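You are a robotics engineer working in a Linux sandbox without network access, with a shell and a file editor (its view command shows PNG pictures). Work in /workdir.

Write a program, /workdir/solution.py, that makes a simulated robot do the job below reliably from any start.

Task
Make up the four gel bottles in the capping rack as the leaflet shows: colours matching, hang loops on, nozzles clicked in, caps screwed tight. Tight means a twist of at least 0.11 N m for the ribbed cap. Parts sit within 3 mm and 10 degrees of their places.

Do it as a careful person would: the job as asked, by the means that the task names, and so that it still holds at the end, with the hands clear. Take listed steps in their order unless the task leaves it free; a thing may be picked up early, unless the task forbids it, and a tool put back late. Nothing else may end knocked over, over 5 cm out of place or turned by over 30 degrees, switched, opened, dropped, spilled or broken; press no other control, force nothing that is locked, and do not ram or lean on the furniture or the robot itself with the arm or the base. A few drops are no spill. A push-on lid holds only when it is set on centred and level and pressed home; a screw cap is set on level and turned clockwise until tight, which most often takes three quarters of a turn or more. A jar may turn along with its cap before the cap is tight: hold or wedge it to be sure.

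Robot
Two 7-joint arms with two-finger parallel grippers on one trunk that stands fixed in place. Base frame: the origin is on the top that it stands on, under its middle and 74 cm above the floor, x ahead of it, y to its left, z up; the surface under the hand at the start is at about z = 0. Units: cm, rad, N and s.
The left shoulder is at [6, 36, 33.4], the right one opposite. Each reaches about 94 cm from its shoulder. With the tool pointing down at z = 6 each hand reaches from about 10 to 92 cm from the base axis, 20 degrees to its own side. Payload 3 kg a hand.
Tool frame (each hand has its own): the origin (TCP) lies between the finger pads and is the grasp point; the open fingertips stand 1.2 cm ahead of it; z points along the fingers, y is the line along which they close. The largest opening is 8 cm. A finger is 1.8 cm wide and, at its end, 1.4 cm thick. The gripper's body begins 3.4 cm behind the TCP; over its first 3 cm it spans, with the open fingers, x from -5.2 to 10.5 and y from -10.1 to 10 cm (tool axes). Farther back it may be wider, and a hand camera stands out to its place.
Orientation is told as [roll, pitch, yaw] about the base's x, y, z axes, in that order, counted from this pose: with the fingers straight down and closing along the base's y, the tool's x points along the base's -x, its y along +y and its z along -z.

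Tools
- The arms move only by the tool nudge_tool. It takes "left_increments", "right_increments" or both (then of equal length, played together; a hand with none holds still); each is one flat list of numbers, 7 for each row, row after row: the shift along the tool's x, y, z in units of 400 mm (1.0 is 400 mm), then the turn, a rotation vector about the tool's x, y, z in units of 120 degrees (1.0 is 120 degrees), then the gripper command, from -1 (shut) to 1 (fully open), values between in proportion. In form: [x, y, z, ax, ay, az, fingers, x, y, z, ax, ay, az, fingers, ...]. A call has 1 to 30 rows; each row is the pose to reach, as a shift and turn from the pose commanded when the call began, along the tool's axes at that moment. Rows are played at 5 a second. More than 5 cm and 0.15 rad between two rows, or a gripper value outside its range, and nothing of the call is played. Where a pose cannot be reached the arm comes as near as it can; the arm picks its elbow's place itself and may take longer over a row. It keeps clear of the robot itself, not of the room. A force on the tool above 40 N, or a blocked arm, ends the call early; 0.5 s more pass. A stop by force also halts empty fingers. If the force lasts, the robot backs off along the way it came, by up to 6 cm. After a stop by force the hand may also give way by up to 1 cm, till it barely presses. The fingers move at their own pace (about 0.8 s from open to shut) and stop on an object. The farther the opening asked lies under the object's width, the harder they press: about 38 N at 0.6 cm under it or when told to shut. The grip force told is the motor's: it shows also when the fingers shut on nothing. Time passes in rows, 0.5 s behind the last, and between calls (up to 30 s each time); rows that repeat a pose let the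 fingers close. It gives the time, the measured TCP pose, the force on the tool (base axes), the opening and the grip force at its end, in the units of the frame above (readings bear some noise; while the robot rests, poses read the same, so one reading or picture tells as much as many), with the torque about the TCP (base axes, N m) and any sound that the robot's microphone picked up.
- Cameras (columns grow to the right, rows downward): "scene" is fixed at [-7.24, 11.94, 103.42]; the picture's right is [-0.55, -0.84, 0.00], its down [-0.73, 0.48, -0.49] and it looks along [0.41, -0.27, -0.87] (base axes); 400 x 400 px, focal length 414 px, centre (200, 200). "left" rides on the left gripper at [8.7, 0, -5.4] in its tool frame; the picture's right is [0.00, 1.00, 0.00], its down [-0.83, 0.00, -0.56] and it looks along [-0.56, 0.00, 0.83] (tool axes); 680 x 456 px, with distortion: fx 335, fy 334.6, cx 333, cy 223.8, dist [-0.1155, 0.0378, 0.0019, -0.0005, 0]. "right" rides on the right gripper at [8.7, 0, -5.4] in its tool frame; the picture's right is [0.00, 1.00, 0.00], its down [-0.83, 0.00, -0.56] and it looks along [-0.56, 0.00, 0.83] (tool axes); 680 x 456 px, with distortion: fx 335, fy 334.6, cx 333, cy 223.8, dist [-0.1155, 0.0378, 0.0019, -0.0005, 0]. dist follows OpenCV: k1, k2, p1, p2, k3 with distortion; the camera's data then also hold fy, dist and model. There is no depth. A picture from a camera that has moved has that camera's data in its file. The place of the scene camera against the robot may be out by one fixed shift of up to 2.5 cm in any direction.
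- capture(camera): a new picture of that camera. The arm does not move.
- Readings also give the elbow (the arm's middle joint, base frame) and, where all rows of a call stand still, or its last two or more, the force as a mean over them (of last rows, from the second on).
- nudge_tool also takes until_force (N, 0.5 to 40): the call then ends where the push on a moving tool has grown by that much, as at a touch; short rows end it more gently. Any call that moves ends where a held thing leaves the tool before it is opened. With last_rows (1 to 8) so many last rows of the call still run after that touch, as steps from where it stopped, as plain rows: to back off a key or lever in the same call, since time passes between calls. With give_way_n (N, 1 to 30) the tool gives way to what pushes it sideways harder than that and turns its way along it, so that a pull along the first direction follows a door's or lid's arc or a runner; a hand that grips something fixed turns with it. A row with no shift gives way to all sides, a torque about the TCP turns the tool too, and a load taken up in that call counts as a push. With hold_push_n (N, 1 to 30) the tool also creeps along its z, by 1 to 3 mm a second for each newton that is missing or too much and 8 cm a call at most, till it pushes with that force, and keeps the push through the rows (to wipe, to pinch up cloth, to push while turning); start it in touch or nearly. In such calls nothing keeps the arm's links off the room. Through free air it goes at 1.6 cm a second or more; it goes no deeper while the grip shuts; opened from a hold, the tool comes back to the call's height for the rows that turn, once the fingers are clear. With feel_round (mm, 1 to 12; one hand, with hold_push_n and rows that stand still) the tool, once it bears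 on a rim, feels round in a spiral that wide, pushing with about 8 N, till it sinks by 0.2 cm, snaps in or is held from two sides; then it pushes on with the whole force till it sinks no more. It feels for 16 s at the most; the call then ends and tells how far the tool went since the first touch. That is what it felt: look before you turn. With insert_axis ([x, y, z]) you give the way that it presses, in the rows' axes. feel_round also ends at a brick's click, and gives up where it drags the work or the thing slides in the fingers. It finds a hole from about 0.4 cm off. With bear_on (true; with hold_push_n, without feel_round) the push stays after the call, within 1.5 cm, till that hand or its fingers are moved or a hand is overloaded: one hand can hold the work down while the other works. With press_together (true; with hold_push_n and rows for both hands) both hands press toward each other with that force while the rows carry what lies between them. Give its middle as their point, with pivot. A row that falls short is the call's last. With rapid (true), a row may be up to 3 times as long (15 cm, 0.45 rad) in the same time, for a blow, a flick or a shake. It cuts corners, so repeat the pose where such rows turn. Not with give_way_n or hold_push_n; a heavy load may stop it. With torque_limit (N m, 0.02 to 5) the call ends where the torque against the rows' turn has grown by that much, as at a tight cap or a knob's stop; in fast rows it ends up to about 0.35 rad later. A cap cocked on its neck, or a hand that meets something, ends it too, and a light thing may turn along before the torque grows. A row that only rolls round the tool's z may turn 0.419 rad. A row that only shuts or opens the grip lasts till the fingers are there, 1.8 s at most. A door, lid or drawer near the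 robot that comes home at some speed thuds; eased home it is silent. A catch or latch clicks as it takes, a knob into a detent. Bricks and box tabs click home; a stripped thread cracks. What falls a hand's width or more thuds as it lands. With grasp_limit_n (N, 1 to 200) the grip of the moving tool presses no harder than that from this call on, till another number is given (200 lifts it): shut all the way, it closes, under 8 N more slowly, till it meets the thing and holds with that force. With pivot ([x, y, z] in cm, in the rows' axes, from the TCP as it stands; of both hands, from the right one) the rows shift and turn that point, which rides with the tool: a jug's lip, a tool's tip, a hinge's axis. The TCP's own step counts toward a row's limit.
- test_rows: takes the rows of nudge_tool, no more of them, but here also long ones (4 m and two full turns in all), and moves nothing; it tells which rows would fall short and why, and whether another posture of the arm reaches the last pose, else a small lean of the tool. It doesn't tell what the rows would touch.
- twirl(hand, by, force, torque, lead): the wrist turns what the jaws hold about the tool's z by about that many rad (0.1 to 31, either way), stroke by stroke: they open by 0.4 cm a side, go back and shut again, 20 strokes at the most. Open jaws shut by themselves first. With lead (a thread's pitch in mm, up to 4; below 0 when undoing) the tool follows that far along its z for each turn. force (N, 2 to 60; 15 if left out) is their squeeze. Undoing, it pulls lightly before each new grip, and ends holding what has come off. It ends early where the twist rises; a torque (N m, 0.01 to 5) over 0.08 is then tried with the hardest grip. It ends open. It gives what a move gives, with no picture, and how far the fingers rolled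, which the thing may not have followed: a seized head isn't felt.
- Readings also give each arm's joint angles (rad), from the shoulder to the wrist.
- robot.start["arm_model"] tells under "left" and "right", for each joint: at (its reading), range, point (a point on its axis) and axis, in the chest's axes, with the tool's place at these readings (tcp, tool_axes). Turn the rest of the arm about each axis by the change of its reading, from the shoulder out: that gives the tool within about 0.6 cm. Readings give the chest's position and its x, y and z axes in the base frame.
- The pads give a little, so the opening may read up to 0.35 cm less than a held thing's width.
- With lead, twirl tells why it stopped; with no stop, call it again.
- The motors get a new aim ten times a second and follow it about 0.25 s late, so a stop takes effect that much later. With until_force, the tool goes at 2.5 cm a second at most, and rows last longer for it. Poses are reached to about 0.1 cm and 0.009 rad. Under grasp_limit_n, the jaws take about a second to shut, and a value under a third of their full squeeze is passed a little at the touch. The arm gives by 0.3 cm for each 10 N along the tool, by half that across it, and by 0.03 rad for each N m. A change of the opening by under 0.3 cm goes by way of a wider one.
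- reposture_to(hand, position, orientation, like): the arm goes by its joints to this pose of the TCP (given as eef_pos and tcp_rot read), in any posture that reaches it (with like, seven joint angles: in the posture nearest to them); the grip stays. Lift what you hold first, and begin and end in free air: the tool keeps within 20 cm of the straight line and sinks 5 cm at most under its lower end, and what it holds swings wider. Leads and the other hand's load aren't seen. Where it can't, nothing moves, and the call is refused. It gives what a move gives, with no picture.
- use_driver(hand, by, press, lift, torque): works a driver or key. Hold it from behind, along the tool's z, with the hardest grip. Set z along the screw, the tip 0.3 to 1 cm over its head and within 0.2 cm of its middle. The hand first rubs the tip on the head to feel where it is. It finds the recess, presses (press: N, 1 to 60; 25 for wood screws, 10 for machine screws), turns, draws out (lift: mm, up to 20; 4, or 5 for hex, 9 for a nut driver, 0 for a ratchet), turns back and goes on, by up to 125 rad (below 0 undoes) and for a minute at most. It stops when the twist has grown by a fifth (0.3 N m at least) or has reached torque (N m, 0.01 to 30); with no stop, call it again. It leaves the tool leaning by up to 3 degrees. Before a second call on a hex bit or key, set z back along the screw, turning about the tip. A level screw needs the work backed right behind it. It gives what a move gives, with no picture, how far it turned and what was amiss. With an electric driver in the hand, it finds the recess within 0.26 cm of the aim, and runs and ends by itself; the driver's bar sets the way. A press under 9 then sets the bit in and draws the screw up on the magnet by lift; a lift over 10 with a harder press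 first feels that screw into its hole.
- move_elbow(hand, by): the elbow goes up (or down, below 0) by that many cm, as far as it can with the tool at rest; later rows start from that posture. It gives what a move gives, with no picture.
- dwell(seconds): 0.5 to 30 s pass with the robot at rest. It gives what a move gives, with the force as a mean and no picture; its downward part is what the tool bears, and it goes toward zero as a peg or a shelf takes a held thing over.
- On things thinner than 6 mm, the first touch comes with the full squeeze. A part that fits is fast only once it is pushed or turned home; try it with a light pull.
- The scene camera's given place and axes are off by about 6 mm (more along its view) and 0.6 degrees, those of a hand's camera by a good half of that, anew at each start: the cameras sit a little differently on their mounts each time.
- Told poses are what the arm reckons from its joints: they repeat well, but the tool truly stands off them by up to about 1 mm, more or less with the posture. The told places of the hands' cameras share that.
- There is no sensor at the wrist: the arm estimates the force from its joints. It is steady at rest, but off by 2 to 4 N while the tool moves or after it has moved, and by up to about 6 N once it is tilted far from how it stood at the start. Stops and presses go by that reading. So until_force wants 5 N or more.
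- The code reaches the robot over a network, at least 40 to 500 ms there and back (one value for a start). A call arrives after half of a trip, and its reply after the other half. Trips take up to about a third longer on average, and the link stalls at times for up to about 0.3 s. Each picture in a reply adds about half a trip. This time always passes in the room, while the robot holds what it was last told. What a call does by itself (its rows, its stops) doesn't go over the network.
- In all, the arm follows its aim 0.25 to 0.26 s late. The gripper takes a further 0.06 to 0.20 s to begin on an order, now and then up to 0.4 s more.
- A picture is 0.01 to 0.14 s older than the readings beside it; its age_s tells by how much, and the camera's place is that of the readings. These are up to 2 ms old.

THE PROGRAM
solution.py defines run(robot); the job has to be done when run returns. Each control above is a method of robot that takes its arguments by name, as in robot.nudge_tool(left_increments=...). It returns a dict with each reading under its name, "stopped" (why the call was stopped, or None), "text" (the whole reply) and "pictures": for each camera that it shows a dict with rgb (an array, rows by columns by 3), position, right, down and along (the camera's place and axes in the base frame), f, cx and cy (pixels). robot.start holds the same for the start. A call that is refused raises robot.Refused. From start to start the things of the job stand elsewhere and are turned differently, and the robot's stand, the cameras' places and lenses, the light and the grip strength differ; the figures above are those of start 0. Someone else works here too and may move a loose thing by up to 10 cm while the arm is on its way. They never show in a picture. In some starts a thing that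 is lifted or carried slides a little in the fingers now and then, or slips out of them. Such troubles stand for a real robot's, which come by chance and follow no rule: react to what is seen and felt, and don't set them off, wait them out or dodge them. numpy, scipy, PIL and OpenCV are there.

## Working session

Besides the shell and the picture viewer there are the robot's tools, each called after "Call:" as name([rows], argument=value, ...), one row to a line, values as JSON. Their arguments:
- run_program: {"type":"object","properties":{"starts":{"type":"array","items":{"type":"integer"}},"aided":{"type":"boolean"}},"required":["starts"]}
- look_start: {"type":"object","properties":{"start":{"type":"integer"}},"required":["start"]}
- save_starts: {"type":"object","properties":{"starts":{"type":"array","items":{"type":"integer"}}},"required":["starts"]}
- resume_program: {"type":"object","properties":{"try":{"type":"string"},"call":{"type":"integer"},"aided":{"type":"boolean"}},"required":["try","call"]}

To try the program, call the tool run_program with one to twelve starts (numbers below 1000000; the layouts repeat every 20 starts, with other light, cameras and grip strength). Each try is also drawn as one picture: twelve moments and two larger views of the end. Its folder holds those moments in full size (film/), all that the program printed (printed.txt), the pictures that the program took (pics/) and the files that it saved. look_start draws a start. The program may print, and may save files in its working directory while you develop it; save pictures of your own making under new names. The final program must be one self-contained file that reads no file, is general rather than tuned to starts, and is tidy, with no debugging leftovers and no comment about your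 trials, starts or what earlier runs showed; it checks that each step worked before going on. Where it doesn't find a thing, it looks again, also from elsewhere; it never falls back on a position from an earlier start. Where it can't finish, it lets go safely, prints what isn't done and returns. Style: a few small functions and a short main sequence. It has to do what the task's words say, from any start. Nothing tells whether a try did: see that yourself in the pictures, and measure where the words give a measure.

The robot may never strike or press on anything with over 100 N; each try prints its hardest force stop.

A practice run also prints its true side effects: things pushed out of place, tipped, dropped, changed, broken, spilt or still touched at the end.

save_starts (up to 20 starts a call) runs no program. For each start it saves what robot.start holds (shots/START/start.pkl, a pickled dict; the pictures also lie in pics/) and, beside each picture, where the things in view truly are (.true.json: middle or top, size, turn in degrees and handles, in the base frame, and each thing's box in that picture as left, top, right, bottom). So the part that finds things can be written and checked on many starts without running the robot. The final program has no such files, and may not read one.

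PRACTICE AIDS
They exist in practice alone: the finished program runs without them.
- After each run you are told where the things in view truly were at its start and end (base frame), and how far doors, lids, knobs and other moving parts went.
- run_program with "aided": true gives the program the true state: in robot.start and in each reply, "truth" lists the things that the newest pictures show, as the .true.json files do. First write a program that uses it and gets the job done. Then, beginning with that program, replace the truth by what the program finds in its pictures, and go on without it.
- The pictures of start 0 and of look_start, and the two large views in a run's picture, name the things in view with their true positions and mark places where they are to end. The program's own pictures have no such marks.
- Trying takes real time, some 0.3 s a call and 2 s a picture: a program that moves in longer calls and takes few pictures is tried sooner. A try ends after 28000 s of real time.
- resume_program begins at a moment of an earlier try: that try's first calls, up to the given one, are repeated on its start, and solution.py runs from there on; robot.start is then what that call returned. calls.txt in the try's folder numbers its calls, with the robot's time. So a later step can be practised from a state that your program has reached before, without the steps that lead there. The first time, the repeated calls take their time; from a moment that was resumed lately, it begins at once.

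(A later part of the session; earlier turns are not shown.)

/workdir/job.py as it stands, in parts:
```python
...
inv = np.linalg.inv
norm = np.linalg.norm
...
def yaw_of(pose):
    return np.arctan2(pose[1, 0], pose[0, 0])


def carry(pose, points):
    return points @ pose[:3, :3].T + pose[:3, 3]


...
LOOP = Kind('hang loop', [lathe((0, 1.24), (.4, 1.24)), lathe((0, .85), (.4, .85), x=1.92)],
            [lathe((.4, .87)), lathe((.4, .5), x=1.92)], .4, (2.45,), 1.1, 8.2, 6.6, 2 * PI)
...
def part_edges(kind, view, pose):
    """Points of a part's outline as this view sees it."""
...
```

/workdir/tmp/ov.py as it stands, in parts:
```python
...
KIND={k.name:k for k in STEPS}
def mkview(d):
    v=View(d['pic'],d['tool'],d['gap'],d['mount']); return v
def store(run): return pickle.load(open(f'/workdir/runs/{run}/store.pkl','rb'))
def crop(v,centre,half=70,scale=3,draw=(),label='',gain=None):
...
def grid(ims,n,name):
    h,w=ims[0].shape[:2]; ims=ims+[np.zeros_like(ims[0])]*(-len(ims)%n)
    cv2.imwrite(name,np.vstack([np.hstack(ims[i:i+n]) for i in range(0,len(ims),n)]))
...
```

```bash
cd /workdir/tmp; cat > st.py <<'E'
from ov import *
import glob,itertools
def tr(d,pose,k):
    c=carry(pose,np.array([.75 if k is LOOP else 0,0,k.height/2]))
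    ts=[t for t in d['view']['truth'] if k.name.split()[-1] in t['name']]
    if not ts: return None,None
    t=min(ts,key=lambda t:norm(t['centre']-c)); return t,np.array(t['centre'])-c
for run in sorted(glob.glob(f'/workdir/runs/{sys.argv[1]}_*')):
    run=run.split('/')[-1]; print(run)
    E=[(n,d) for name,n,d in store(run) if name=='in_hand']
    for key,g in itertools.groupby(E,key=lambda e:(e[1]['kind'],e[1]['colour'])):
        g=list(g); k=KIND[key[0]]
        n,d=g[1]; pose=d['view']['tool']@inv(d['grasp']); t,e=tr(d,pose,k)
        et=d['view']['tool'][:3,:3].T@e
        print(f'  {key[1][:3]} {key[0][-6:]:6s} #{n} tries {len(g)-3:2d} lean {np.degrees(np.arccos(-d["grasp"][2,2])):3.0f} err base {e} tool {et} dyaw {((t["yaw"]-np.degrees(yaw_of(pose))+90)%180-90) if k.repeat else 0:.0f} size {t["size"]}')
E
python3 st.py 020
```

```text
020_start14
  gre bottle #40 tries  1 lean   0 err base [-0.03  0.12 -0.14] tool [-0.12  0.03  0.14] dyaw -0 size [3.7, 2.7, 6.8]
  pur bottle #58 tries  1 lean   9 err base [-0.08  0.12 -0.18] tool [-0.15  0.08  0.16] dyaw -0 size [3.7, 2.7, 6.8]
  yel bottle #76 tries  5 lean   0 err base [-0.03  0.13 -0.12] tool [-0.13  0.03  0.12] dyaw -0 size [3.7, 2.7, 6.8]
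  pin bottle #107 tries  1 lean   9 err base [-0.25  0.02 -0.16] tool [-0.22 -0.02  0.2 ] dyaw -0 size [3.7, 2.7, 6.8]
  pin g loop #132 tries  6 lean   0 err base [ 0.04 -0.03  0.07] tool [-0.04 -0.03 -0.07] dyaw -0 size [4.0, 2.4, 0.4]
  pur g loop #165 tries  6 lean   0 err base [0.09 0.04 0.09] tool [-0.1   0.   -0.09] dyaw -1 size [4.0, 2.4, 0.4]
  gre g loop #198 tries 12 lean   9 err base [ 0.09 -0.04  0.03] tool [-0.08 -0.04 -0.04] dyaw -0 size [4.0, 2.4, 0.4]
  yel g loop #270 tries  6 lean   8 err base [0.09 0.04 0.1 ] tool [-0.08  0.04 -0.11] dyaw -0 size [4.0, 2.4, 0.4]
  yel nozzle #324 tries  1 lean   0 err base [-0.02  0.04  0.05] tool [-0.02 -0.04 -0.05] dyaw 0 size [1.5, 1.5, 2.0]
  pin nozzle #343 tries  1 lean   0 err base [0.01 0.04 0.  ] tool [ 0.01 -0.04 -0.  ] dyaw 0 size [1.5, 1.5, 2.0]
  pur nozzle #362 tries  1 lean   0 err base [0.03 0.07 0.14] tool [ 0.03 -0.07 -0.14] dyaw 0 size [1.5, 1.5, 2.0]
  pin cap    #382 tries  1 lean   0 err base [-0.05  0.02 -0.05] tool [-0.05 -0.02  0.05] dyaw 0 size [2.4, 2.4, 2.9]
  pur cap    #404 tries  1 lean   0 err base [-0.09 -0.02  0.05] tool [-0.09  0.02 -0.05] dyaw 0 size [2.4, 2.4, 2.9]
  yel cap    #423 tries  1 lean   9 err base [-0.08 -0.02 -0.03] tool [-0.08  0.02  0.02] dyaw 0 size [2.4, 2.4, 2.9]
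020_start3
  pin bottle #39 tries  1 lean   0 err base [-0.07 -0.14 -0.08] tool [-0.14 -0.07  0.08] dyaw -1 size [3.7, 2.7, 6.8]
  yel bottle #60 tries 11 lean   0 err base [ 0.01  0.1  -0.13] tool [-0.1  -0.01  0.13] dyaw -0 size [3.7, 2.7, 6.8]
  gre bottle #108 tries  5 lean   0 err base [-0.02  0.06 -0.19] tool [-0.06  0.02  0.19] dyaw 0 size [3.7, 2.7, 6.8]
  pur bottle #138 tries  5 lean  17 err base [-0.06  0.16 -0.18] tool [-0.21  0.06  0.12] dyaw 0 size [3.7, 2.7, 6.8]
  pin g loop #170 tries  7 lean   0 err base [ 0.06 -0.03  0.08] tool [-0.07 -0.02 -0.08] dyaw 1 size [4.0, 2.4, 0.4]
  pur g loop #206 tries  1 lean   0 err base [ 0.01 -0.01  0.09] tool [-0.01 -0.01 -0.09] dyaw 0 size [4.0, 2.4, 0.4]
  gre g loop #224 tries  1 lean   8 err base [ 0.02 -0.07  0.06] tool [-0.01 -0.07 -0.06] dyaw 0 size [4.0, 2.4, 0.4]
  yel g loop #242 tries  5 lean   9 err base [ 0.07 -0.01  0.03] tool [-0.06 -0.01 -0.04] dyaw 1 size [4.0, 2.4, 0.4]
  gre nozzle #273 tries  1 lean   9 err base [-0.04  0.03 -0.03] tool [0.03 0.03 0.04] dyaw 0 size [1.5, 1.5, 2.0]
  yel nozzle #292 tries  1 lean   9 err base [-0.01 -0.01  0.08] tool [ 0.02 -0.01 -0.08] dyaw 0 size [1.5, 1.5, 2.0]
  pur nozzle #313 tries  1 lean   8 err base [-0.18 -0.07 -0.02] tool [ 0.18 -0.07  0.05] dyaw 0 size [1.5, 1.5, 2.0]
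  pin nozzle #332 tries 12 lean  17 err base [-0.39 -0.   -0.13] tool [-0.34  0.    0.24] dyaw 0 size [1.5, 1.5, 2.0]
  gre cap    #407 tries  1 lean   0 err base [-0.13  0.01 -0.06] tool [-0.13 -0.01  0.07] dyaw 0 size [2.4, 2.4, 2.9]
  pur cap    #426 tries  4 lean   0 err base [-0.07 -0.04 -0.01] tool [-0.07  0.04  0.01] dyaw 0 size [2.4, 2.4, 2.9]
  yel cap    #453 tries  1 lean   0 err base [-0.09  0.   -0.1 ] tool [-0.09 -0.    0.1 ] dyaw 0 size [2.4, 2.4, 2.9]
020_start4
  pin bottle #39 tries  4 lean   0 err base [-0.04 -0.11 -0.5 ] tool [-0.11 -0.04  0.5 ] dyaw 0 size [3.7, 2.7, 6.8]
  yel bottle #66 tries  2 lean   9 err base [-0.01 -0.15 -0.07] tool [-0.16 -0.01  0.05] dyaw 0 size [3.7, 2.7, 6.8]
  pur bottle #87 tries  1 lean   8 err base [ 0.    0.2  -0.13] tool [-0.18  0.    0.16] dyaw 0 size [3.7, 2.7, 6.8]
  gre bottle #107 tries  1 lean   8 err base [-0.08  0.06 -0.09] tool [-0.08  0.08  0.08] dyaw 1 size [3.7, 2.7, 6.8]
  pur g loop #128 tries  4 lean   0 err base [ 0.11 -0.04  0.09] tool [-0.09 -0.07 -0.09] dyaw -2 size [4.0, 2.4, 0.4]
  pin g loop #155 tries  1 lean   0 err base [ 0.05 -0.06  0.09] tool [-0.07 -0.04 -0.09] dyaw 0 size [4.0, 2.4, 0.4]
  yel g loop #173 tries  2 lean   0 err base [0.01 0.02 0.14] tool [-0.01  0.02 -0.14] dyaw 1 size [4.0, 2.4, 0.4]
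  gre g loop #194 tries  1 lean   0 err base [ 0.   -0.04  0.08] tool [ 0.01 -0.04 -0.08] dyaw -1 size [4.0, 2.4, 0.4]
  pin nozzle #213 tries  1 lean   0 err base [ 0.04 -0.02  0.09] tool [ 0.04  0.02 -0.09] dyaw 0 size [1.5, 1.5, 2.0]
  yel nozzle #234 tries  1 lean   0 err base [-0.17  0.08 -0.01] tool [-0.17 -0.08  0.01] dyaw 0 size [1.5, 1.5, 2.0]
  gre nozzle #253 tries  1 lean   9 err base [-0.07  0.03  0.05] tool [-0.07 -0.03 -0.06] dyaw 0 size [1.5, 1.5, 2.0]
  pur nozzle #272 tries  1 lean   8 err base [0.02 0.03 0.12] tool [-0.    0.04 -0.13] dyaw 0 size [1.5, 1.5, 2.0]
  pin cap    #292 tries  2 lean   0 err base [-0.12  0.06 -0.08] tool [-0.12 -0.06  0.08] dyaw 0 size [2.4, 2.4, 2.9]
  gre cap    #317 tries  2 lean   0 err base [-0.37 -0.02 -0.18] tool [-0.37  0.02  0.18] dyaw 0 size [2.4, 2.4, 2.9]
  yel cap    #339 tries  1 lean   0 err base [-0.11 -0.05 -0.04] tool [-0.11  0.05  0.04] dyaw 0 size [2.4, 2.4, 2.9]
020_start6
  yel bottle #40 tries 11 lean   0 err base [ 0.06  0.25 -0.23] tool [-0.25 -0.06  0.23] dyaw -0 size [3.7, 2.7, 6.8]
  pin bottle #88 tries 12 lean   0 err base [ 0.08  0.22 -0.24] tool [-0.22 -0.08  0.24] dyaw 0 size [3.7, 2.7, 6.8]
  gre bottle #164 tries  5 lean   9 err base [ 0.02  0.1  -0.15] tool [-0.12 -0.02  0.13] dyaw -1 size [3.7, 2.7, 6.8]
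  pur bottle #217 tries  1 lean  43 err base [-0.02 -0.07 -0.12] tool [-0.13 -0.02  0.04] dyaw -0 size [3.7, 2.7, 6.8]
  pur g loop #256 tries  1 lean   0 err base [ 0.02 -0.12  0.12] tool [ 0.03 -0.12 -0.12] dyaw -0 size [4.0, 2.4, 0.4]
  gre g loop #274 tries 12 lean   9 err base [-0.17 -0.12  0.29] tool [ 0.21 -0.12 -0.27] dyaw -0 size [4.0, 2.4, 0.4]
  yel g loop #330 tries  6 lean   9 err base [ 0.04 -0.06  0.13] tool [-0.02 -0.06 -0.14] dyaw -1 size [4.0, 2.4, 0.4]
  pur nozzle #364 tries  1 lean   0 err base [ 0.04 -0.03  0.11] tool [ 0.04  0.03 -0.11] dyaw 0 size [1.5, 1.5, 2.0]
  yel nozzle #383 tries  1 lean   9 err base [ 0.09 -0.03  0.05] tool [-0.08 -0.03 -0.07] dyaw 0 size [1.5, 1.5, 2.0]
  yel cap    #403 tries  1 lean   0 err base [ 0.   -0.09 -0.02] tool [0.   0.09 0.02] dyaw 0 size [2.4, 2.4, 2.9]
  pur cap    #422 tries  1 lean   0 err base [ 0.01 -0.01  0.04] tool [ 0.01  0.01 -0.04] dyaw 0 size [2.4, 2.4, 2.9]
020_start8
  yel bottle #41 tries  4 lean   0 err base [-0.01 -0.09 -0.17] tool [-0.08 -0.01  0.17] dyaw 0 size [3.7, 2.7, 6.8]
  gre bottle #71 tries  1 lean   0 err base [ 0.07  0.18 -0.07] tool [-0.18 -0.07  0.07] dyaw -0 size [3.7, 2.7, 6.8]
  pin bottle #89 tries  1 lean   9 err base [-0.01  0.09 -0.2 ] tool [-0.12  0.01  0.18] dyaw 1 size [3.7, 2.7, 6.8]
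  pur bottle #107 tries  1 lean   8 err base [ 0.04  0.1  -0.09] tool [-0.11 -0.03  0.07] dyaw -1 size [3.7, 2.7, 6.8]
  pin g loop #129 tries  1 lean   0 err base [-0.01  0.04  0.09] tool [ 0.01  0.04 -0.09] dyaw -0 size [4.0, 2.4, 0.4]
  pur g loop #147 tries 12 lean   0 err base [0.04 0.01 0.  ] tool [-0.04 -0.01 -0.  ] dyaw -0 size [4.0, 2.4, 0.4]
  gre g loop #223 tries 12 lean   0 err base [0.03 0.01 0.09] tool [-0.03  0.01 -0.09] dyaw 0 size [4.0, 2.4, 0.4]
  yel g loop #297 tries  1 lean  17 err base [0.   0.01 0.17] tool [ 0.05  0.02 -0.16] dyaw -1 size [4.0, 2.4, 0.4]
  yel nozzle #368 tries  1 lean   0 err base [0.03 0.05 0.02] tool [ 0.03 -0.05 -0.02] dyaw 0 size [1.5, 1.5, 2.0]
  pin nozzle #387 tries  1 lean   0 err base [ 0.1   0.06 -0.14] tool [ 0.1  -0.07  0.14] dyaw 0 size [1.5, 1.5, 2.0]
020_start9
  gre bottle #41 tries  5 lean   0 err base [-0.07  0.11 -0.05] tool [-0.11  0.07  0.05] dyaw -0 size [3.7, 2.7, 6.8]
  yel bottle #71 tries  7 lean   9 err base [ 0.01  0.13 -0.17] tool [-0.15 -0.02  0.15] dyaw -1 size [3.7, 2.7, 6.8]
  pin bottle #107 tries  5 lean   9 err base [-0.02  0.16 -0.29] tool [-0.2   0.02  0.26] dyaw 0 size [3.7, 2.7, 6.8]
  pur bottle #139 tries  6 lean   8 err base [ 0.02 -0.02 -0.1 ] tool [-0.04  0.02  0.1 ] dyaw -0 size [3.7, 2.7, 6.8]
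  pin g loop #173 tries  4 lean   0 err base [0.04 0.04 0.01] tool [-0.04  0.04 -0.01] dyaw 1 size [4.0, 2.4, 0.4]
  pur g loop #200 tries  4 lean   0 err base [ 0.03 -0.01 -0.02] tool [-0.03 -0.02  0.02] dyaw -1 size [4.0, 2.4, 0.4]
  gre g loop #227 tries 12 lean   0 err base [-0.02  0.05  0.11] tool [ 0.02  0.05 -0.11] dyaw 0 size [4.0, 2.4, 0.4]
  yel g loop #302 tries  2 lean   0 err base [-0.06  0.05  0.17] tool [ 0.07  0.02 -0.17] dyaw -6 size [4.0, 2.4, 0.4]
  pur nozzle #353 tries  1 lean   0 err base [0.24 0.07 0.06] tool [ 0.24 -0.07 -0.06] dyaw 0 size [1.5, 1.5, 2.0]
  yel nozzle #372 tries  3 lean   9 err base [0.16 0.09 0.11] tool [ 0.18 -0.09 -0.08] dyaw 0 size [1.5, 1.5, 2.0]
  pin nozzle #406 tries  1 lean   9 err base [ 0.01 -0.05  0.06] tool [-0.   -0.05 -0.06] dyaw 0 size [1.5, 1.5, 2.0]
  pin cap    #426 tries  1 lean   9 err base [ 0.13 -0.01 -0.04] tool [-0.14 -0.01  0.02] dyaw 0 size [2.4, 2.4, 2.9]
  pur cap    #447 tries  1 lean  17 err base [ 0.    0.04 -0.06] tool [-0.02  0.04  0.05] dyaw 0 size [2.4, 2.4, 2.9]
  yel cap    #471 tries  1 lean   9 err base [-0.02  0.07  0.01] tool [-0.03 -0.07 -0.  ] dyaw 0 size [2.4, 2.4, 2.9]
```

```bash
cd /workdir; cat > tmp/lg.sh <<'E'
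# usage: lg.sh run from to
awk -v a=$2 -v b=$3 '{ if (match($0,/^  #[0-9]+/)) n=substr($0,4,RLENGTH-3)+0; if (n>=a && n<=b) print }' /workdir/runs/$1/log.txt | grep -v "^spot\|capture\|^plan" | sed 's/STOP stopped in row \([0-9]*\) (.... *hand): the force on the tool changed.*/STOP \1/; s/rot\[[^]]*\]//; s/nudge_ //; s/ size.*//; s/\[[0-9.]*, [0-9.]*, [0-9.]*\]$//' | cut -c1-200
E
sh tmp/lg.sh 020_start8 146 170; sh tmp/lg.sh 020_start14 131 152; cd tmp; cat > ov2.py <<'E'
from ov import *
ims=[]
want=list(map(int,sys.argv[4:]))
for name,n,d in store(sys.argv[1]):
    if name=='in_hand' and n in want:
        v=mkview(d['view']); k=KIND[d['kind']]; pose=v.tool@inv(d['grasp'])
        ims.append(crop(v,carry(pose,np.vstack(k.solids).mean(0)),int(sys.argv[2]),int(sys.argv[3]),[(carry(pose,part_edges(k,v,pose)[0])[::3],(0,0,255))],f'{n} {d["colour"]}',gain=1.3))
grid(ims,4,'a.png')
E
python3 ov2.py 020_start8 90 2 147 149 152 155 158 161 164
```

```text
  #146 t238.2 repost l [30.44, -16.5, 13.1]  F[2.2, 0.3, -0.8] gap 2.4   
in_hand (0.0s): purple hang loop [-1.01  0.93 -0.05] share 0.36 pose [ 28.91 -27.2    1.43] yaw 0.2 zz 1.000 | true hang loop [30.7, -34.1, 1.6] yaw 0.0 
in_hand (0.0s): purple hang loop [ 0.35 -0.36  0.05] share 0.68 pose [ 30.41 -16.51  12.  ] yaw 0.3 zz 1.000 | true hang loop [31.2, -16.5, 12.2] yaw 0.0 
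fit_rack (0.0s): [30.41 -6.69  3.2 ] yaw 0.0 zz 1.000 d[-0.02 -0.03 -0.  ] share 0.91
  #148 t240.1 l [30.46, -16.57, 10.09]  F[3.0, -0.3, 0.1] gap 2.4   
in_hand (0.0s): purple hang loop [ 0.01 -0.09  0.08] share 0.50 pose [ 30.43 -16.59   8.99] yaw 0.2 zz 1.000 | true hang loop [31.2, -16.5, 9.2] yaw 0.0 
  #150 t243.0 l [30.52, -16.62, 9.22]  F[3.1, 0.7, 1.3] gap 2.4 {'until_force': 7} STOP 7
  #151 t244.1 l [30.47, -16.57, 10.04]  F[1.5, 0.4, -0.6] gap 2.4   
in_hand (0.0s): purple hang loop [ 1.12 -1.1   0.23] share 0.43 pose [ 30.44 -16.58   8.94] yaw 0.2 zz 1.000 | true hang loop [31.2, -16.5, 9.2] yaw 0.0 
  #153 t246.9 l [30.57, -16.64, 9.2]  F[2.2, 0.1, 1.4] gap 2.4 {'until_force': 7} STOP 7
  #154 t248.0 l [30.32, -16.55, 10.13]  F[1.0, 0.8, 0.4] gap 2.4   
in_hand (0.0s): purple hang loop [ 0.56 -0.59  0.17] share 0.70 pose [ 30.29 -16.56   9.03] yaw 0.2 zz 1.000 | true hang loop [31.0, -16.5, 9.2] yaw -1.0 
  #156 t250.8 l [30.37, -16.62, 9.29]  F[3.2, -0.5, 0.3] gap 2.36 {'until_force': 7} STOP 6
  #157 t251.9 l [30.53, -16.46, 10.09]  F[3.3, -1.7, -0.4] gap 2.36   
in_hand (0.0s): purple hang loop [ 0.98 -0.85  0.11] share 0.44 pose [ 30.5  -16.47   8.99] yaw 0.2 zz 1.000 | true hang loop [31.3, -16.4, 9.2] yaw -1.0 
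  #159 t254.8 l [30.55, -16.53, 9.23]  F[0.2, -0.2, -0.2] gap 2.36 {'until_force': 7} STOP 7
  #160 t255.9 l [30.37, -16.62, 10.15]  F[0.7, -0.2, -0.8] gap 2.36   
in_hand (0.0s): purple hang loop [ 1.55 -1.46  0.27] share 0.51 pose [ 30.34 -16.63   9.05] yaw -0.2 zz 1.000 | true hang loop [31.1, -16.6, 9.3] yaw -2.0 
  #162 t258.8 l [30.45, -16.71, 9.21]  F[1.6, -0.5, -1.0] gap 2.36 {'until_force': 7} STOP 7
  #163 t259.9 l [30.42, -16.5, 10.08]  F[1.6, -1.0, -0.7] gap 2.36   
in_hand (0.0s): purple hang loop [ 0.5  -0.54  0.07] share 0.70 pose [ 30.39 -16.52   8.98] yaw -0.0 zz 1.000 | true hang loop [31.2, -16.5, 9.2] yaw -2.0 
  #165 t262.7 l [30.47, -16.49, 9.26]  F[2.8, -0.6, -0.3] gap 2.36 {'until_force': 7} STOP 7
  #166 t263.8 l [30.49, -16.58, 10.09]  F[1.5, 0.2, -0.4] gap 2.36   
in_hand (0.0s): purple hang loop [ 1.33 -1.25  0.26] share 0.43 pose [ 30.46 -16.6    8.99] yaw -0.0 zz 1.000 | true hang loop [31.2, -16.6, 9.2] yaw -2.0 
  #168 t266.5 l [30.53, -16.71, 9.21]  F[2.7, 1.1, 2.4] gap 2.36 {'until_force': 7} STOP 6
  #169 t267.6 l [30.61, -16.58, 10.05]  F[0.7, 0.0, -1.4] gap 2.36   
in_hand (0.0s): purple hang loop [ 0.66 -0.71  0.15] share 0.61 pose [ 30.58 -16.6    8.95] yaw -0.0 zz 1.000 | true hang loop [31.4, -16.6, 9.2] yaw -2.0 
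  #131 t196.7 repost l [30.44, 0.03, 13.13]  F[0.5, -1.6, -0.1] gap 2.3   
in_hand (0.0s): pink hang loop [ 0.35 -0.37  0.1 ] share 0.50 pose [ 35.34 -17.18   1.39] yaw 0.1 zz 1.000 | true hang loop [29.7, -17.1, 1.6] yaw 0.0 
in_hand (0.0s): pink hang loop [ 0.07 -0.15  0.02] share 0.77 pose [30.41  0.03 12.03] yaw 0.2 zz 1.000 | true hang loop [31.2, 0.0, 12.3] yaw 0.0 
fit_rack (0.0s): [30.36  3.37  3.18] yaw 0.1 zz 1.000 d[ 0.02  0.03 -0.02] share 0.75
  #133 t198.3 l [30.4, 0.12, 10.1]  F[0.3, -0.9, -0.2] gap 2.3   
in_hand (0.0s): pink hang loop [ 0.53 -0.46  0.06] share 0.53 pose [30.37  0.12  9.  ] yaw 0.1 zz 1.000 | true hang loop [31.2, 0.1, 9.3] yaw 0.0 
  #135 t200.8 l [30.4, 0.02, 9.16]  F[1.2, -2.2, 2.0] gap 2.3 {'until_force': 7} STOP 6
  #136 t201.7 l [30.5, 0.04, 10.14]  F[-0.1, -1.4, -0.1] gap 2.3   
in_hand (0.0s): pink hang loop [ 0.13 -0.18  0.02] share 0.77 pose [30.47  0.04  9.04] yaw 0.1 zz 1.000 | true hang loop [31.3, 0.1, 9.3] yaw 0.0 
  #138 t204.2 l [30.46, -0.02, 9.18]  F[1.7, -0.8, 1.6] gap 2.3 {'until_force': 7} STOP 7
  #139 t205.3 l [30.24, 0.08, 10.13]  F[1.2, -0.7, 0.3] gap 2.3   
in_hand (0.0s): pink hang loop [ 0.32 -0.35  0.06] share 0.59 pose [30.21  0.08  9.03] yaw 0.1 zz 1.000 | true hang loop [31.1, 0.1, 9.3] yaw 0.0 
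  #141 t207.8 l [30.3, 0.04, 9.16]  F[1.0, -1.9, 0.4] gap 2.3 {'until_force': 7} STOP 6
  #142 t208.8 l [30.45, 0.16, 10.04]  F[-0.1, -0.1, -0.9] gap 2.3   
in_hand (0.0s): pink hang loop [ 0.38 -0.42  0.04] share 0.62 pose [30.42  0.16  8.94] yaw 0.2 zz 1.000 | true hang loop [31.2, 0.1, 9.3] yaw 0.0 
  #144 t211.1 l [30.48, 0.07, 9.22]  F[0.0, -2.1, 0.9] gap 2.3 {'until_force': 7} STOP 6
  #145 t212.1 l [30.31, -0.02, 10.07]  F[-0.1, -1.6, -0.5] gap 2.3   
in_hand (0.0s): pink hang loop [ 0.19 -0.29  0.04] share 0.53 pose [30.28 -0.02  8.97] yaw 0.1 zz 1.000 | true hang loop [31.1, 0.0, 9.3] yaw 0.0 
  #147 t214.6 l [30.39, -0.08, 9.15]  F[0.0, -0.9, 0.8] gap 2.3 {'until_force': 7} STOP 6
  #148 t215.5 l [30.32, 0.17, 10.05]  F[-0.4, -1.0, -0.6] gap 2.3   
in_hand (0.0s): pink hang loop [ 0.52 -0.6   0.12] share 0.53 pose [30.29  0.17  8.95] yaw 0.2 zz 1.000 | true hang loop [31.1, 0.1, 9.3] yaw 0.0 
  #150 t219.1 l [30.37, 0.13, 7.81]  F[0.4, -0.3, 0.5] gap 2.3 {'until_force': 7} STOP 12
  #151 t220.0 l [30.37, 0.13, 7.81]  F[0.7, -0.4, -0.2] gap 2.3   
  #152 t221.9 l [30.37, 0.13, 7.8]  F[0.4, -0.5, -0.6] gap 3.52   
```

View /workdir/tmp/a.png

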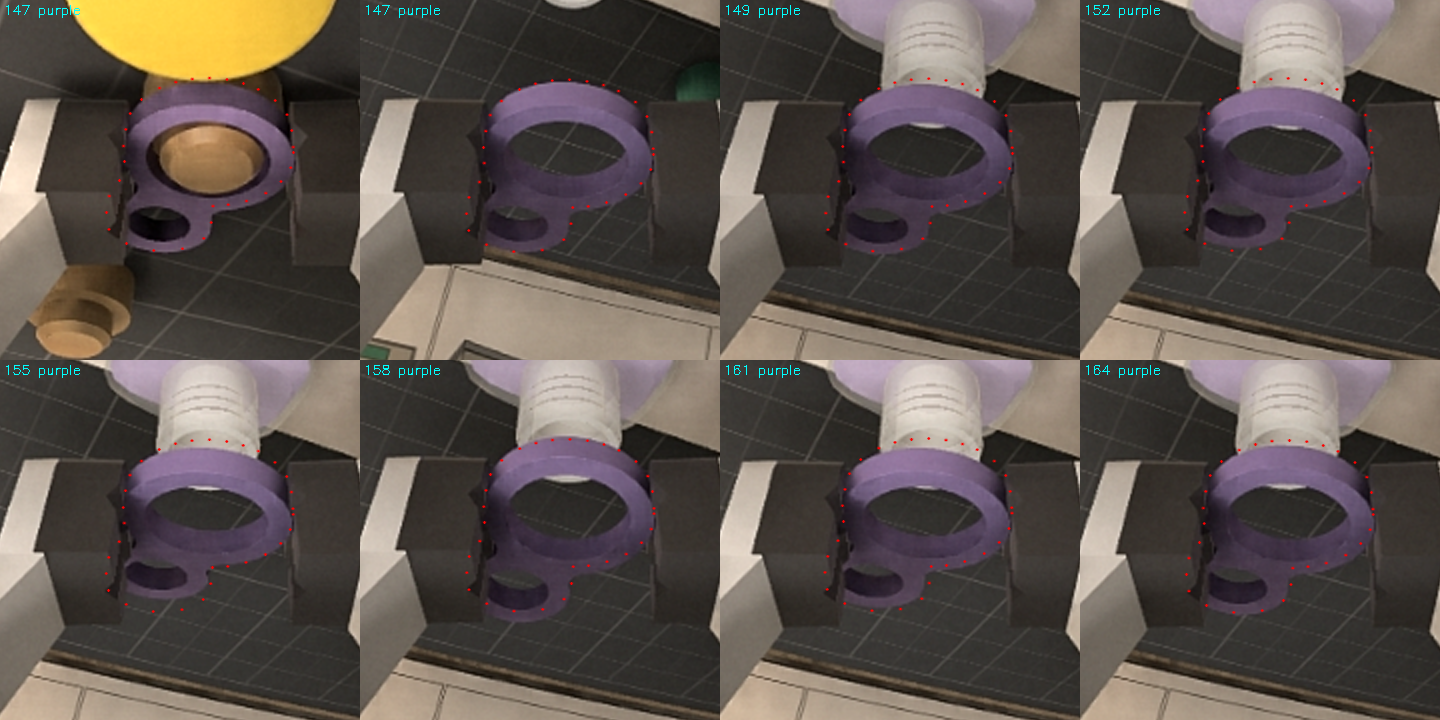

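```bash
cd /workdir/tmp; cat > ov3.py <<'E'
from ov import *
ims=[]
for spec in sys.argv[3:]:
  run,want=spec.split(':')
  for name,n,d in store(run):
    if name=='in_hand' and n==int(want):
        v=mkview(d['view']); k=KIND[d['kind']]; pose=v.tool@inv(d['grasp'])
        ims.append(crop(v,carry(pose,np.vstack(k.solids).mean(0)),int(sys.argv[1]),int(sys.argv[2]),[(carry(pose,part_edges(k,v,pose)[0])[::2],(0,0,255))],f'{run[4:]} {n} {d["colour"]}',gain=1.2))
grid(ims,4,'a.png')
E
python3 ov3.py 85 2 020_start4:317 020_start3:332 020_start9:353 020_start4:234 020_start6:274 020_start4:292
```

```text
(no output)
```

View /workdir/tmp/a.png

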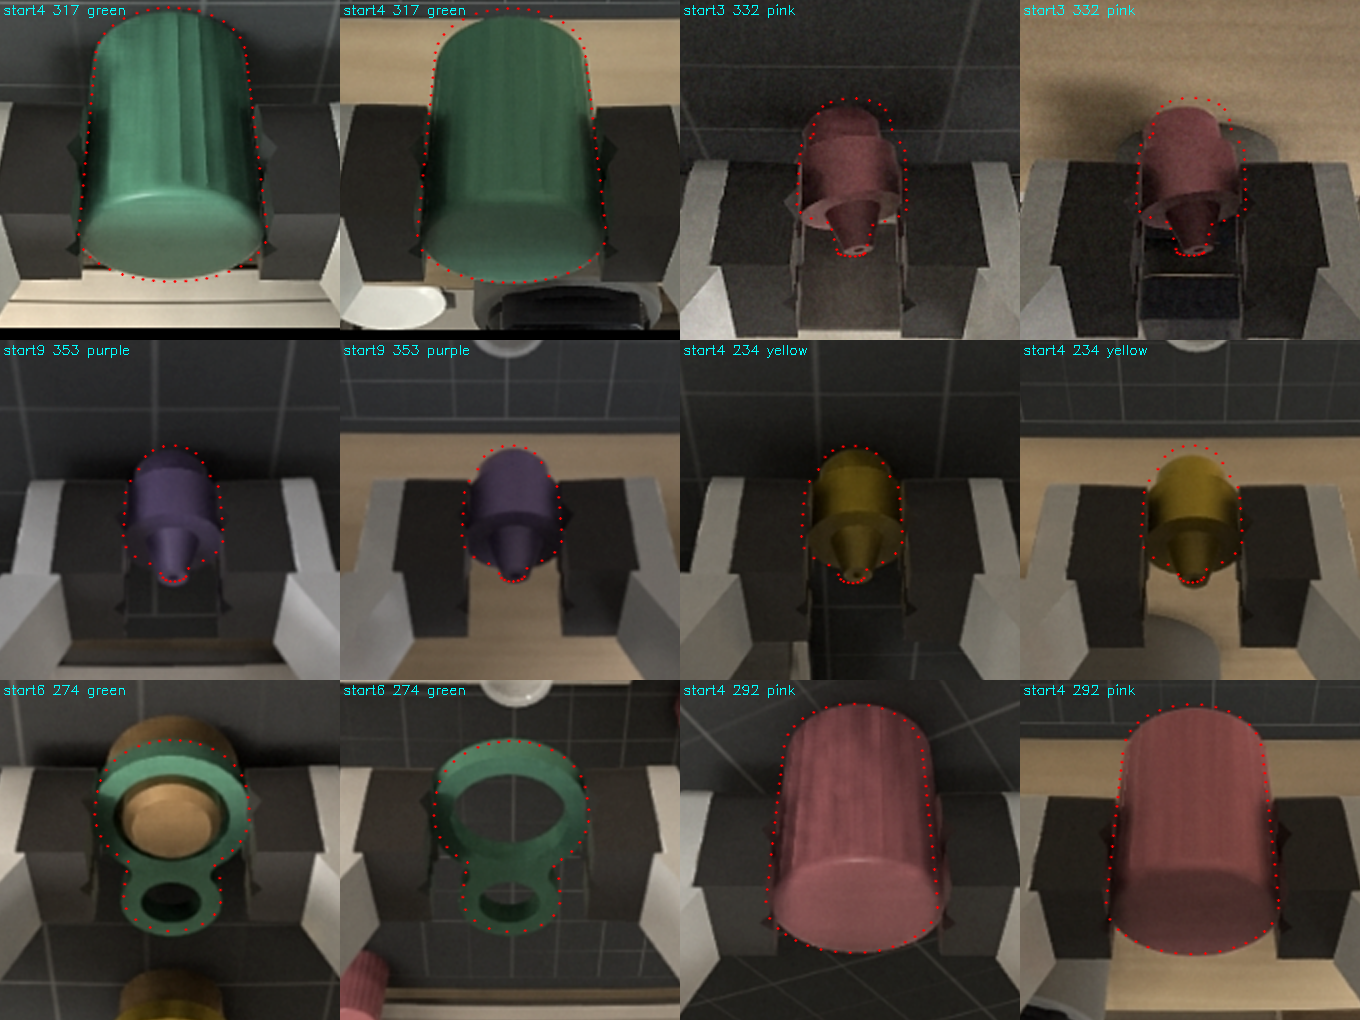

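```bash
cd /workdir/tmp; cat > st2.py <<'E'
from st import tr
E
sed -i 's/^for run in sorted(glob.glob(\(.*\))):/for run in sorted(glob.glob(\1)) if __name__=="__main__" else ():/' st.py
cat >> st2.py <<'E'
from ov import *
import glob,itertools
G={}
for run in sorted(glob.glob(f'/workdir/runs/{sys.argv[1]}_*')):
    run=run.split('/')[-1]
    E=[(n,d) for name,n,d in store(run) if name=='in_hand']
    for key,g in itertools.groupby(E,key=lambda e:(e[1]['kind'],e[1]['colour'])):
        g=list(g); k=KIND[key[0]]; es=[];ys=[]
        for n,d in g[:3]:
            pose=d['view']['tool']@inv(d['grasp']); t,e=tr(d,pose,k); es.append(d['view']['tool'][:3,:3].T@e); ys.append(t['yaw']-np.degrees(yaw_of(pose)))
        G.setdefault(k.name,[]).append(es[0])
        if norm(es[1]-es[0])>.15 or norm(es[2]-es[1])>.15: print(run,key,g[1][0],'pre',es[0],'slide',es[1]-es[0],'then',es[2]-es[1],'dyaw',round((ys[1]-ys[0]+180)%360-180))
for k,v in G.items(): print(k,len(v),np.mean(v,0),np.std(v,0))
E
python3 st2.py 020;python3 st2.py 019
```

```text
020_start14 ('nozzle', 'purple') 362 pre [ 0.03  0.07 -0.1 ] slide [-0.   -0.15 -0.04] then [-0.   -0.    0.07] dyaw 0
020_start4 ('bottle', 'pink') 39 pre [-0.08 -0.01  0.11] slide [-0.04 -0.03  0.39] then [-0.04  0.03  0.  ] dyaw 0
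020_start4 ('nozzle', 'yellow') 234 pre [0.04 0.03 0.03] slide [-0.21 -0.11 -0.02] then [ 0.01  0.01 -0.03] dyaw 0
020_start4 ('nozzle', 'green') 253 pre [ 0.03  0.11 -0.01] slide [-0.09 -0.14 -0.05] then [-0.06 -0.03  0.03] dyaw 0
020_start4 ('nozzle', 'purple') 272 pre [ 0.12  0.14 -0.18] slide [-0.12 -0.1   0.05] then [0.08 0.03 0.06] dyaw 0
020_start4 ('cap', 'pink') 292 pre [-0.11  0.17  0.03] slide [-0.01 -0.23  0.05] then [ 0.02 -0.01 -0.01] dyaw 0
020_start4 ('cap', 'green') 317 pre [-0.21 -0.02  0.14] slide [-0.16  0.03  0.04] then [ 0.07  0.02 -0.03] dyaw 5
020_start6 ('bottle', 'pink') 88 pre [-0.28 -0.01  0.22] slide [ 0.06 -0.07  0.02] then [0.05 0.05 0.45] dyaw 1
020_start6 ('cap', 'yellow') 403 pre [-0.1  -0.13  0.05] slide [ 0.11  0.22 -0.03] then [-0.04 -0.04  0.03] dyaw 0
020_start8 ('nozzle', 'pink') 387 pre [ 0.04  0.09 -0.03] slide [ 0.06 -0.16  0.17] then [ 0.06  0.04 -0.08] dyaw 3
020_start9 ('bottle', 'purple') 139 pre [-0.13  0.08  0.17] slide [ 0.09 -0.06 -0.08] then [0.02 0.05 0.14] dyaw 1
020_start9 ('nozzle', 'purple') 353 pre [ 0.09  0.15 -0.13] slide [ 0.15 -0.22  0.07] then [ 0.04 -0.03 -0.03] dyaw 1
020_start9 ('nozzle', 'yellow') 372 pre [ 0.12  0.14 -0.11] slide [ 0.06 -0.23  0.03] then [ 0.06 -0.02  0.08] dyaw 0
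020_start9 ('cap', 'yellow') 471 pre [-0.09 -0.09  0.14] slide [ 0.07  0.02 -0.14] then [-0.06 -0.01  0.15] dyaw 0
bottle 24 [-0.14 -0.01  0.15] [0.05 0.05 0.06]
hang loop 23 [-0.04  0.   -0.1 ] [0.08 0.05 0.05]
nozzle 18 [ 0.    0.02 -0.04] [0.11 0.08 0.09]
cap 14 [-0.08 -0.01  0.04] [0.05 0.07 0.05]Traceback (most recent call last):
  File "/workdir/tmp/st2.py", line 13, in <module>
    if norm(es[1]-es[0])>.15 or norm(es[2]-es[1])>.15: print(run,key,g[1][0],'pre',es[0],'slide',es[1]-es[0],'then',es[2]-es[1],'dyaw',round((ys[1]-ys[0]+180)%360-180))
                                     ~~^^^
IndexError: list index out of range
```

```bash
cd /workdir/tmp; python3 ov3.py 175 1 020_start4:39 020_start6:88 020_start6:90 020_start6:93 020_start14:76  020_start9:107  020_start8:41; sh lg.sh 020_start8 312 345 | grep -v "^in_hand\|^fit_rack"; grep -B8 -m1 "REFUSED" ../runs/020_start4/log.txt | cut -c1-200; grep -B8 -m1 "REFUSED" ../runs/020_start8/log.txt | cut -c1-200
```

```text
  #313 t523.2 repost r [45.01, 20.22, 23.95]  F[1.7, 1.5, -0.7] gap 3.52   
  #315 t529.2 repost r [33.02, 2.25, 24.03]  F[0.4, 0.4, -0.9] gap 3.52   
  #317 t535.5 repost r [44.95, 2.26, 24.02]  F[-0.2, -0.2, -0.6] gap 3.52   
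  #319 t541.2 repost r [33.01, -15.76, 23.99]  F[0.7, 0.7, -0.5] gap 3.52   
  #321 t547.5 repost r [44.98, -15.7, 23.94]  F[0.1, 0.6, -0.5] gap 3.52   
  #323 t549.9 repost r [44.97, -33.77, 24.02]  F[1.2, -0.3, -1.2] gap 3.52   
  #325 t552.8 r [44.98, -33.76, 24.03]  F[1.5, -0.7, -0.5] gap 2.6   
  #326 t559.7 repost r [25.63, 22.64, 13.95]  F[1.4, 0.5, -0.3] gap 2.6   
refine (0.0s): nozzle [25.61 22.5   0.6 ] yaw 0.0 zz 1.000 share 0.76 | true dropper nozzle [25.6, 22.6, 1.6] yaw -120.0 
  #328 t562.0 r [25.62, 22.55, 4.89]  F[0.7, -0.2, -2.0] gap 2.6   
refine (0.0s): nozzle [25.63 22.51  0.58] yaw 0.0 zz 1.000 share 0.89 | true dropper nozzle [25.6, 22.6, 1.6] yaw -120.0 
sight (0.2s): === yellow nozzle True
  #330 t563.8 r [25.62, 22.5, 4.64]  F[0.9, 0.0, -1.7] gap 2.6   
  #331 t565.7 r [25.6, 22.51, 2.55]  F[-0.1, -0.5, -0.8] gap 2.6 {'until_force': 8}  
  #332 t567.6 r [25.6, 22.51, 2.56]  F[0.1, -0.7, -0.7] gap 1.36 {'grasp_limit_n': 24}  
  #334 t570.7 r [25.59, 22.52, 13.96]  F[0.7, -0.5, -0.1] gap 0.0  STOP stopped in row 5 (right hand): the held thing left the tool; the commanded pose is now the 
Trouble: stopped in row 5 (right hand): the held thing left the tool; the commanded pose is now the measured one
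  #335 t572.4 r [25.59, 22.52, 13.95]  F[0.5, -0.6, -0.4] gap 1.12   
  #336 t574.8 repost r [43.18, -6.77, 31.74]  F[1.6, 1.0, -1.9] gap 1.12   
  #338 t577.8 repost r [43.24, 18.25, 31.71]  F[1.5, -0.6, -2.8] gap 1.12   
  #340 t580.2 r [43.25, 18.23, 31.68]  F[1.5, -0.9, -2.9] gap 2.6   
  #341 t583.9 repost r [36.97, -29.98, 32.02]  F[1.4, 0.5, -1.9] gap 2.6   
  #342 t586.9 repost r [25.56, 22.43, 14.01]  F[0.1, 0.4, 0.0] gap 2.6   
refine (0.0s): nozzle [25.54 22.44  0.6 ] yaw 0.0 zz 1.000 share 0.76 | true dropper nozzle [25.5, 22.5, 1.6] yaw -133.0 
  #344 t589.5 r [25.55, 22.43, 4.89]  F[0.2, -0.7, -0.1] gap 2.6   
refine (0.0s): nozzle [25.57 22.44  0.54] yaw -0.0 zz 1.000 share 0.90 | true dropper nozzle [25.5, 22.5, 1.6] yaw -133.0 
sight (0.3s): === yellow nozzle True
  #343 t536.9 nudge_ l [30.41, -3.31, 10.04] rot[0.004, 0.002, 3.136] F[-1.3, 0.4, -0.4] gap 2.34   
  #344 t593.7 twirl l [30.39, -3.27, 9.72] rot[-0.002, 0.0, -2.649] F[-1.0, 0.8, -1.6] gap 3.74 {'by': 16, 'force': 20, 'torque': 0.2, 'lead': 2.5} STOP the twist at the wrist rose to the torque asked
  #345 t594.7 nudge_ l [30.39, -3.27, 9.72] rot[-0.002, 0.0, -2.649] F[-0.8, 0.8, -1.4] gap 3.43   
  #346 t595.8 nudge_ l [30.37, -3.28, 13.95] rot[-0.002, 0.0, -2.648] F[-0.6, -1.0, -1.3] gap 3.43   
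  #347 capture left
in_hand (0.0s): yellow cap [-0.05  0.27  0.08] share 0.77 pose [30.42 -3.26  7.56] yaw 89.8 zz 1.000 | true ribbed cap [30.4, -3.3, 8.4] yaw -31.0 [2.4, 2.4, 2.9]
insert (0.3s): === yellow cap at [30.42 -3.26  7.56] yaw 89.8 zz 1.000 | true ribbed cap [30.4, -3.3, 8.4] yaw -31.0 [2.4, 2.4, 2.9]
plan (0.2s): purple cap left cost 3.4 lean 9
  #348 reposture_to REFUSED it found no way there; nothing moved
  #395 capture right
in_hand (0.0s): pink nozzle [ 0.98  0.21 -0.2 ] share 0.73 pose [ 30.36 -10.03   7.6 ] yaw 179.9 zz 1.000 | true dropper nozzle [30.4, -9.9, 8.6] yaw 163.0 [1.5, 1.5, 2.0]
insert (0.2s): === pink nozzle at [ 30.36 -10.03   7.6 ] yaw 179.9 zz 1.000 | true dropper nozzle [30.4, -9.9, 8.6] yaw 163.0 [1.5, 1.5, 2.0]
plan (0.1s): yellow cap left cost 1.4 lean 0
plan (0.1s): pink cap right cost 3.6 lean 17
  #396 t683.7 repost r [31.98, -35.04, 53.05] rot[0.002, -0.001, 0.0] F[-0.2, -0.3, -0.7] gap 2.64   
  #397 t686.1 repost l [32.01, 34.87, 59.98] rot[-0.004, 0.001, 0.0] F[2.4, -0.2, 0.6] gap 3.44   
  #398 t688.8 repost l [32.96, -7.95, 21.99] rot[-0.002, -0.003, 0.0] F[3.0, -0.6, -2.2] gap 3.44   
  #399 reposture_to REFUSED it found no way there; nothing moved
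```

View /workdir/tmp/a.png

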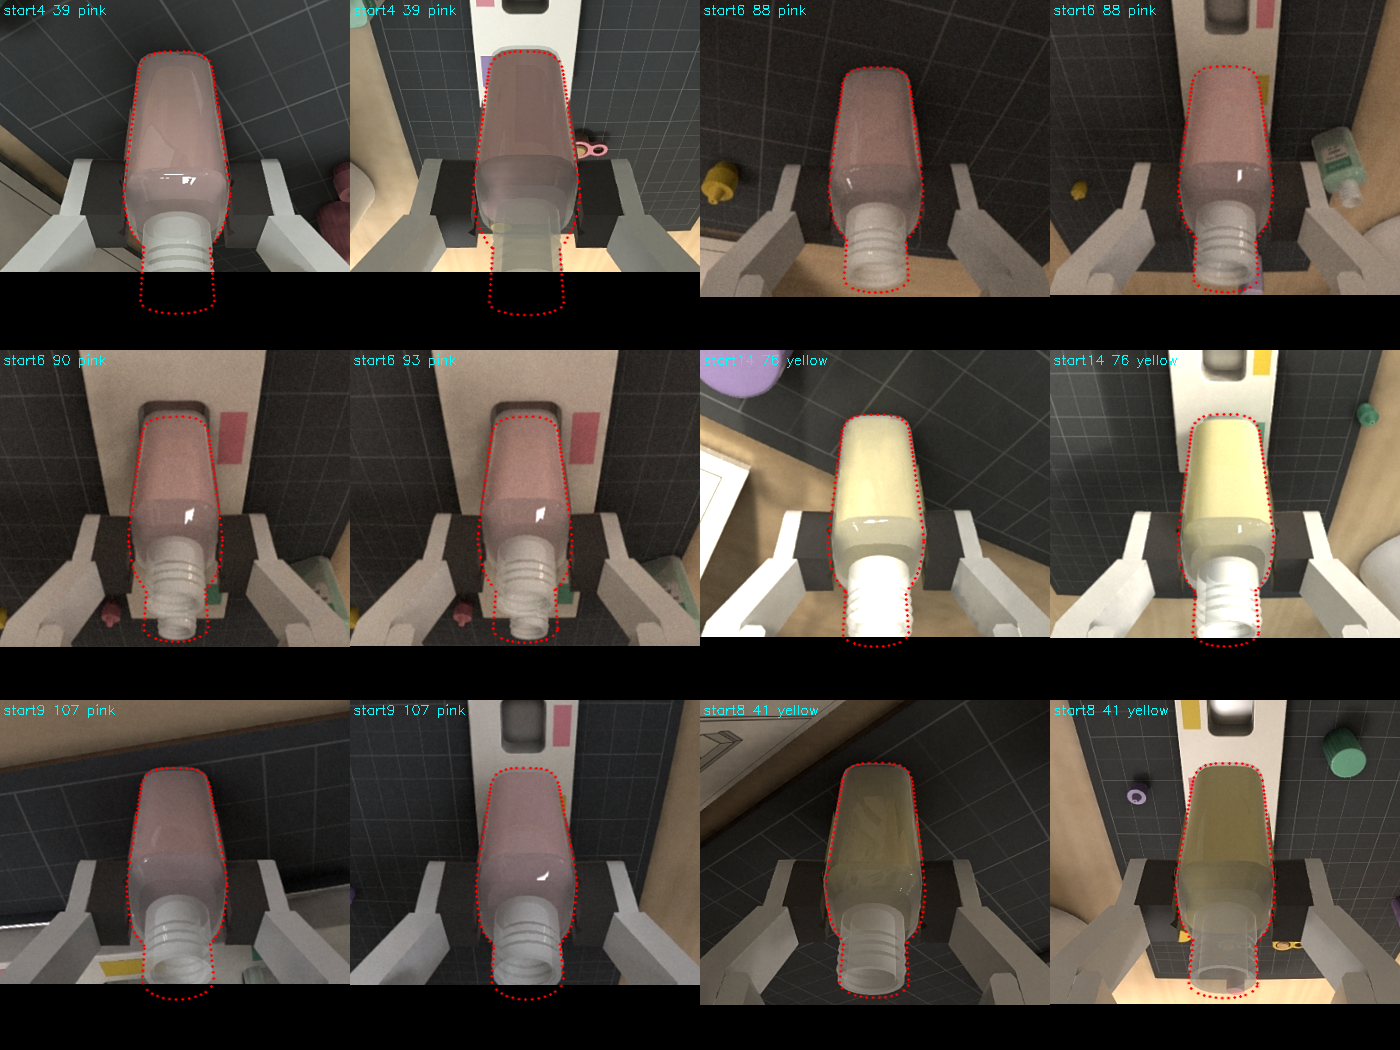

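```bash
cd /workdir; grep -n -i -m3 "refus" runs/020_start4/calls.txt | cut -c1-400; sed -n '345,349p' runs/020_start4/calls.txt | cut -c1-500; sh tmp/lg.sh 020_start8 346 352 | cut -c1-150; ls runs/020_start4
```

```text
345 594.7 s nudge_tool
346 595.8 s nudge_tool
347 595.9 s capture
348 597.7 s nudge_tool
349 599.1 s nudge_tool
  #346 t591.2 r [25.54, 22.44, 4.57]  F[0.6, -0.6, -0.1] gap 2.6   
  #347 t593.1 r [25.53, 22.4, 2.46]  F[-0.1, 0.3, -0.5] gap 2.6 {'until_force': 8}  
  #348 t595.8 r [25.53, 22.41, 2.48]  F[0.0, 0.0, -0.3] gap 1.36 {'grasp_limit_n': 24}  
  #350 t598.7 r [25.55, 22.37, 13.94]  F[0.5, -0.7, -0.4] gap 0.0  STOP stopped in row 5 (right hand): the held thing left the tool; the commanded pos
Trouble: stopped in row 5 (right hand): the held thing left the tool; the commanded pose is now the measured one
  #351 t600.2 r [25.56, 22.37, 13.92]  F[0.6, -0.6, -0.2] gap 1.12   
  #352 t602.6 repost r [43.21, -6.76, 31.65]  F[2.5, -0.9, -1.7] gap 1.12   
calls.txt
film
film.png
log.txt
pics
printed.txt
solution.py
store.pkl
```

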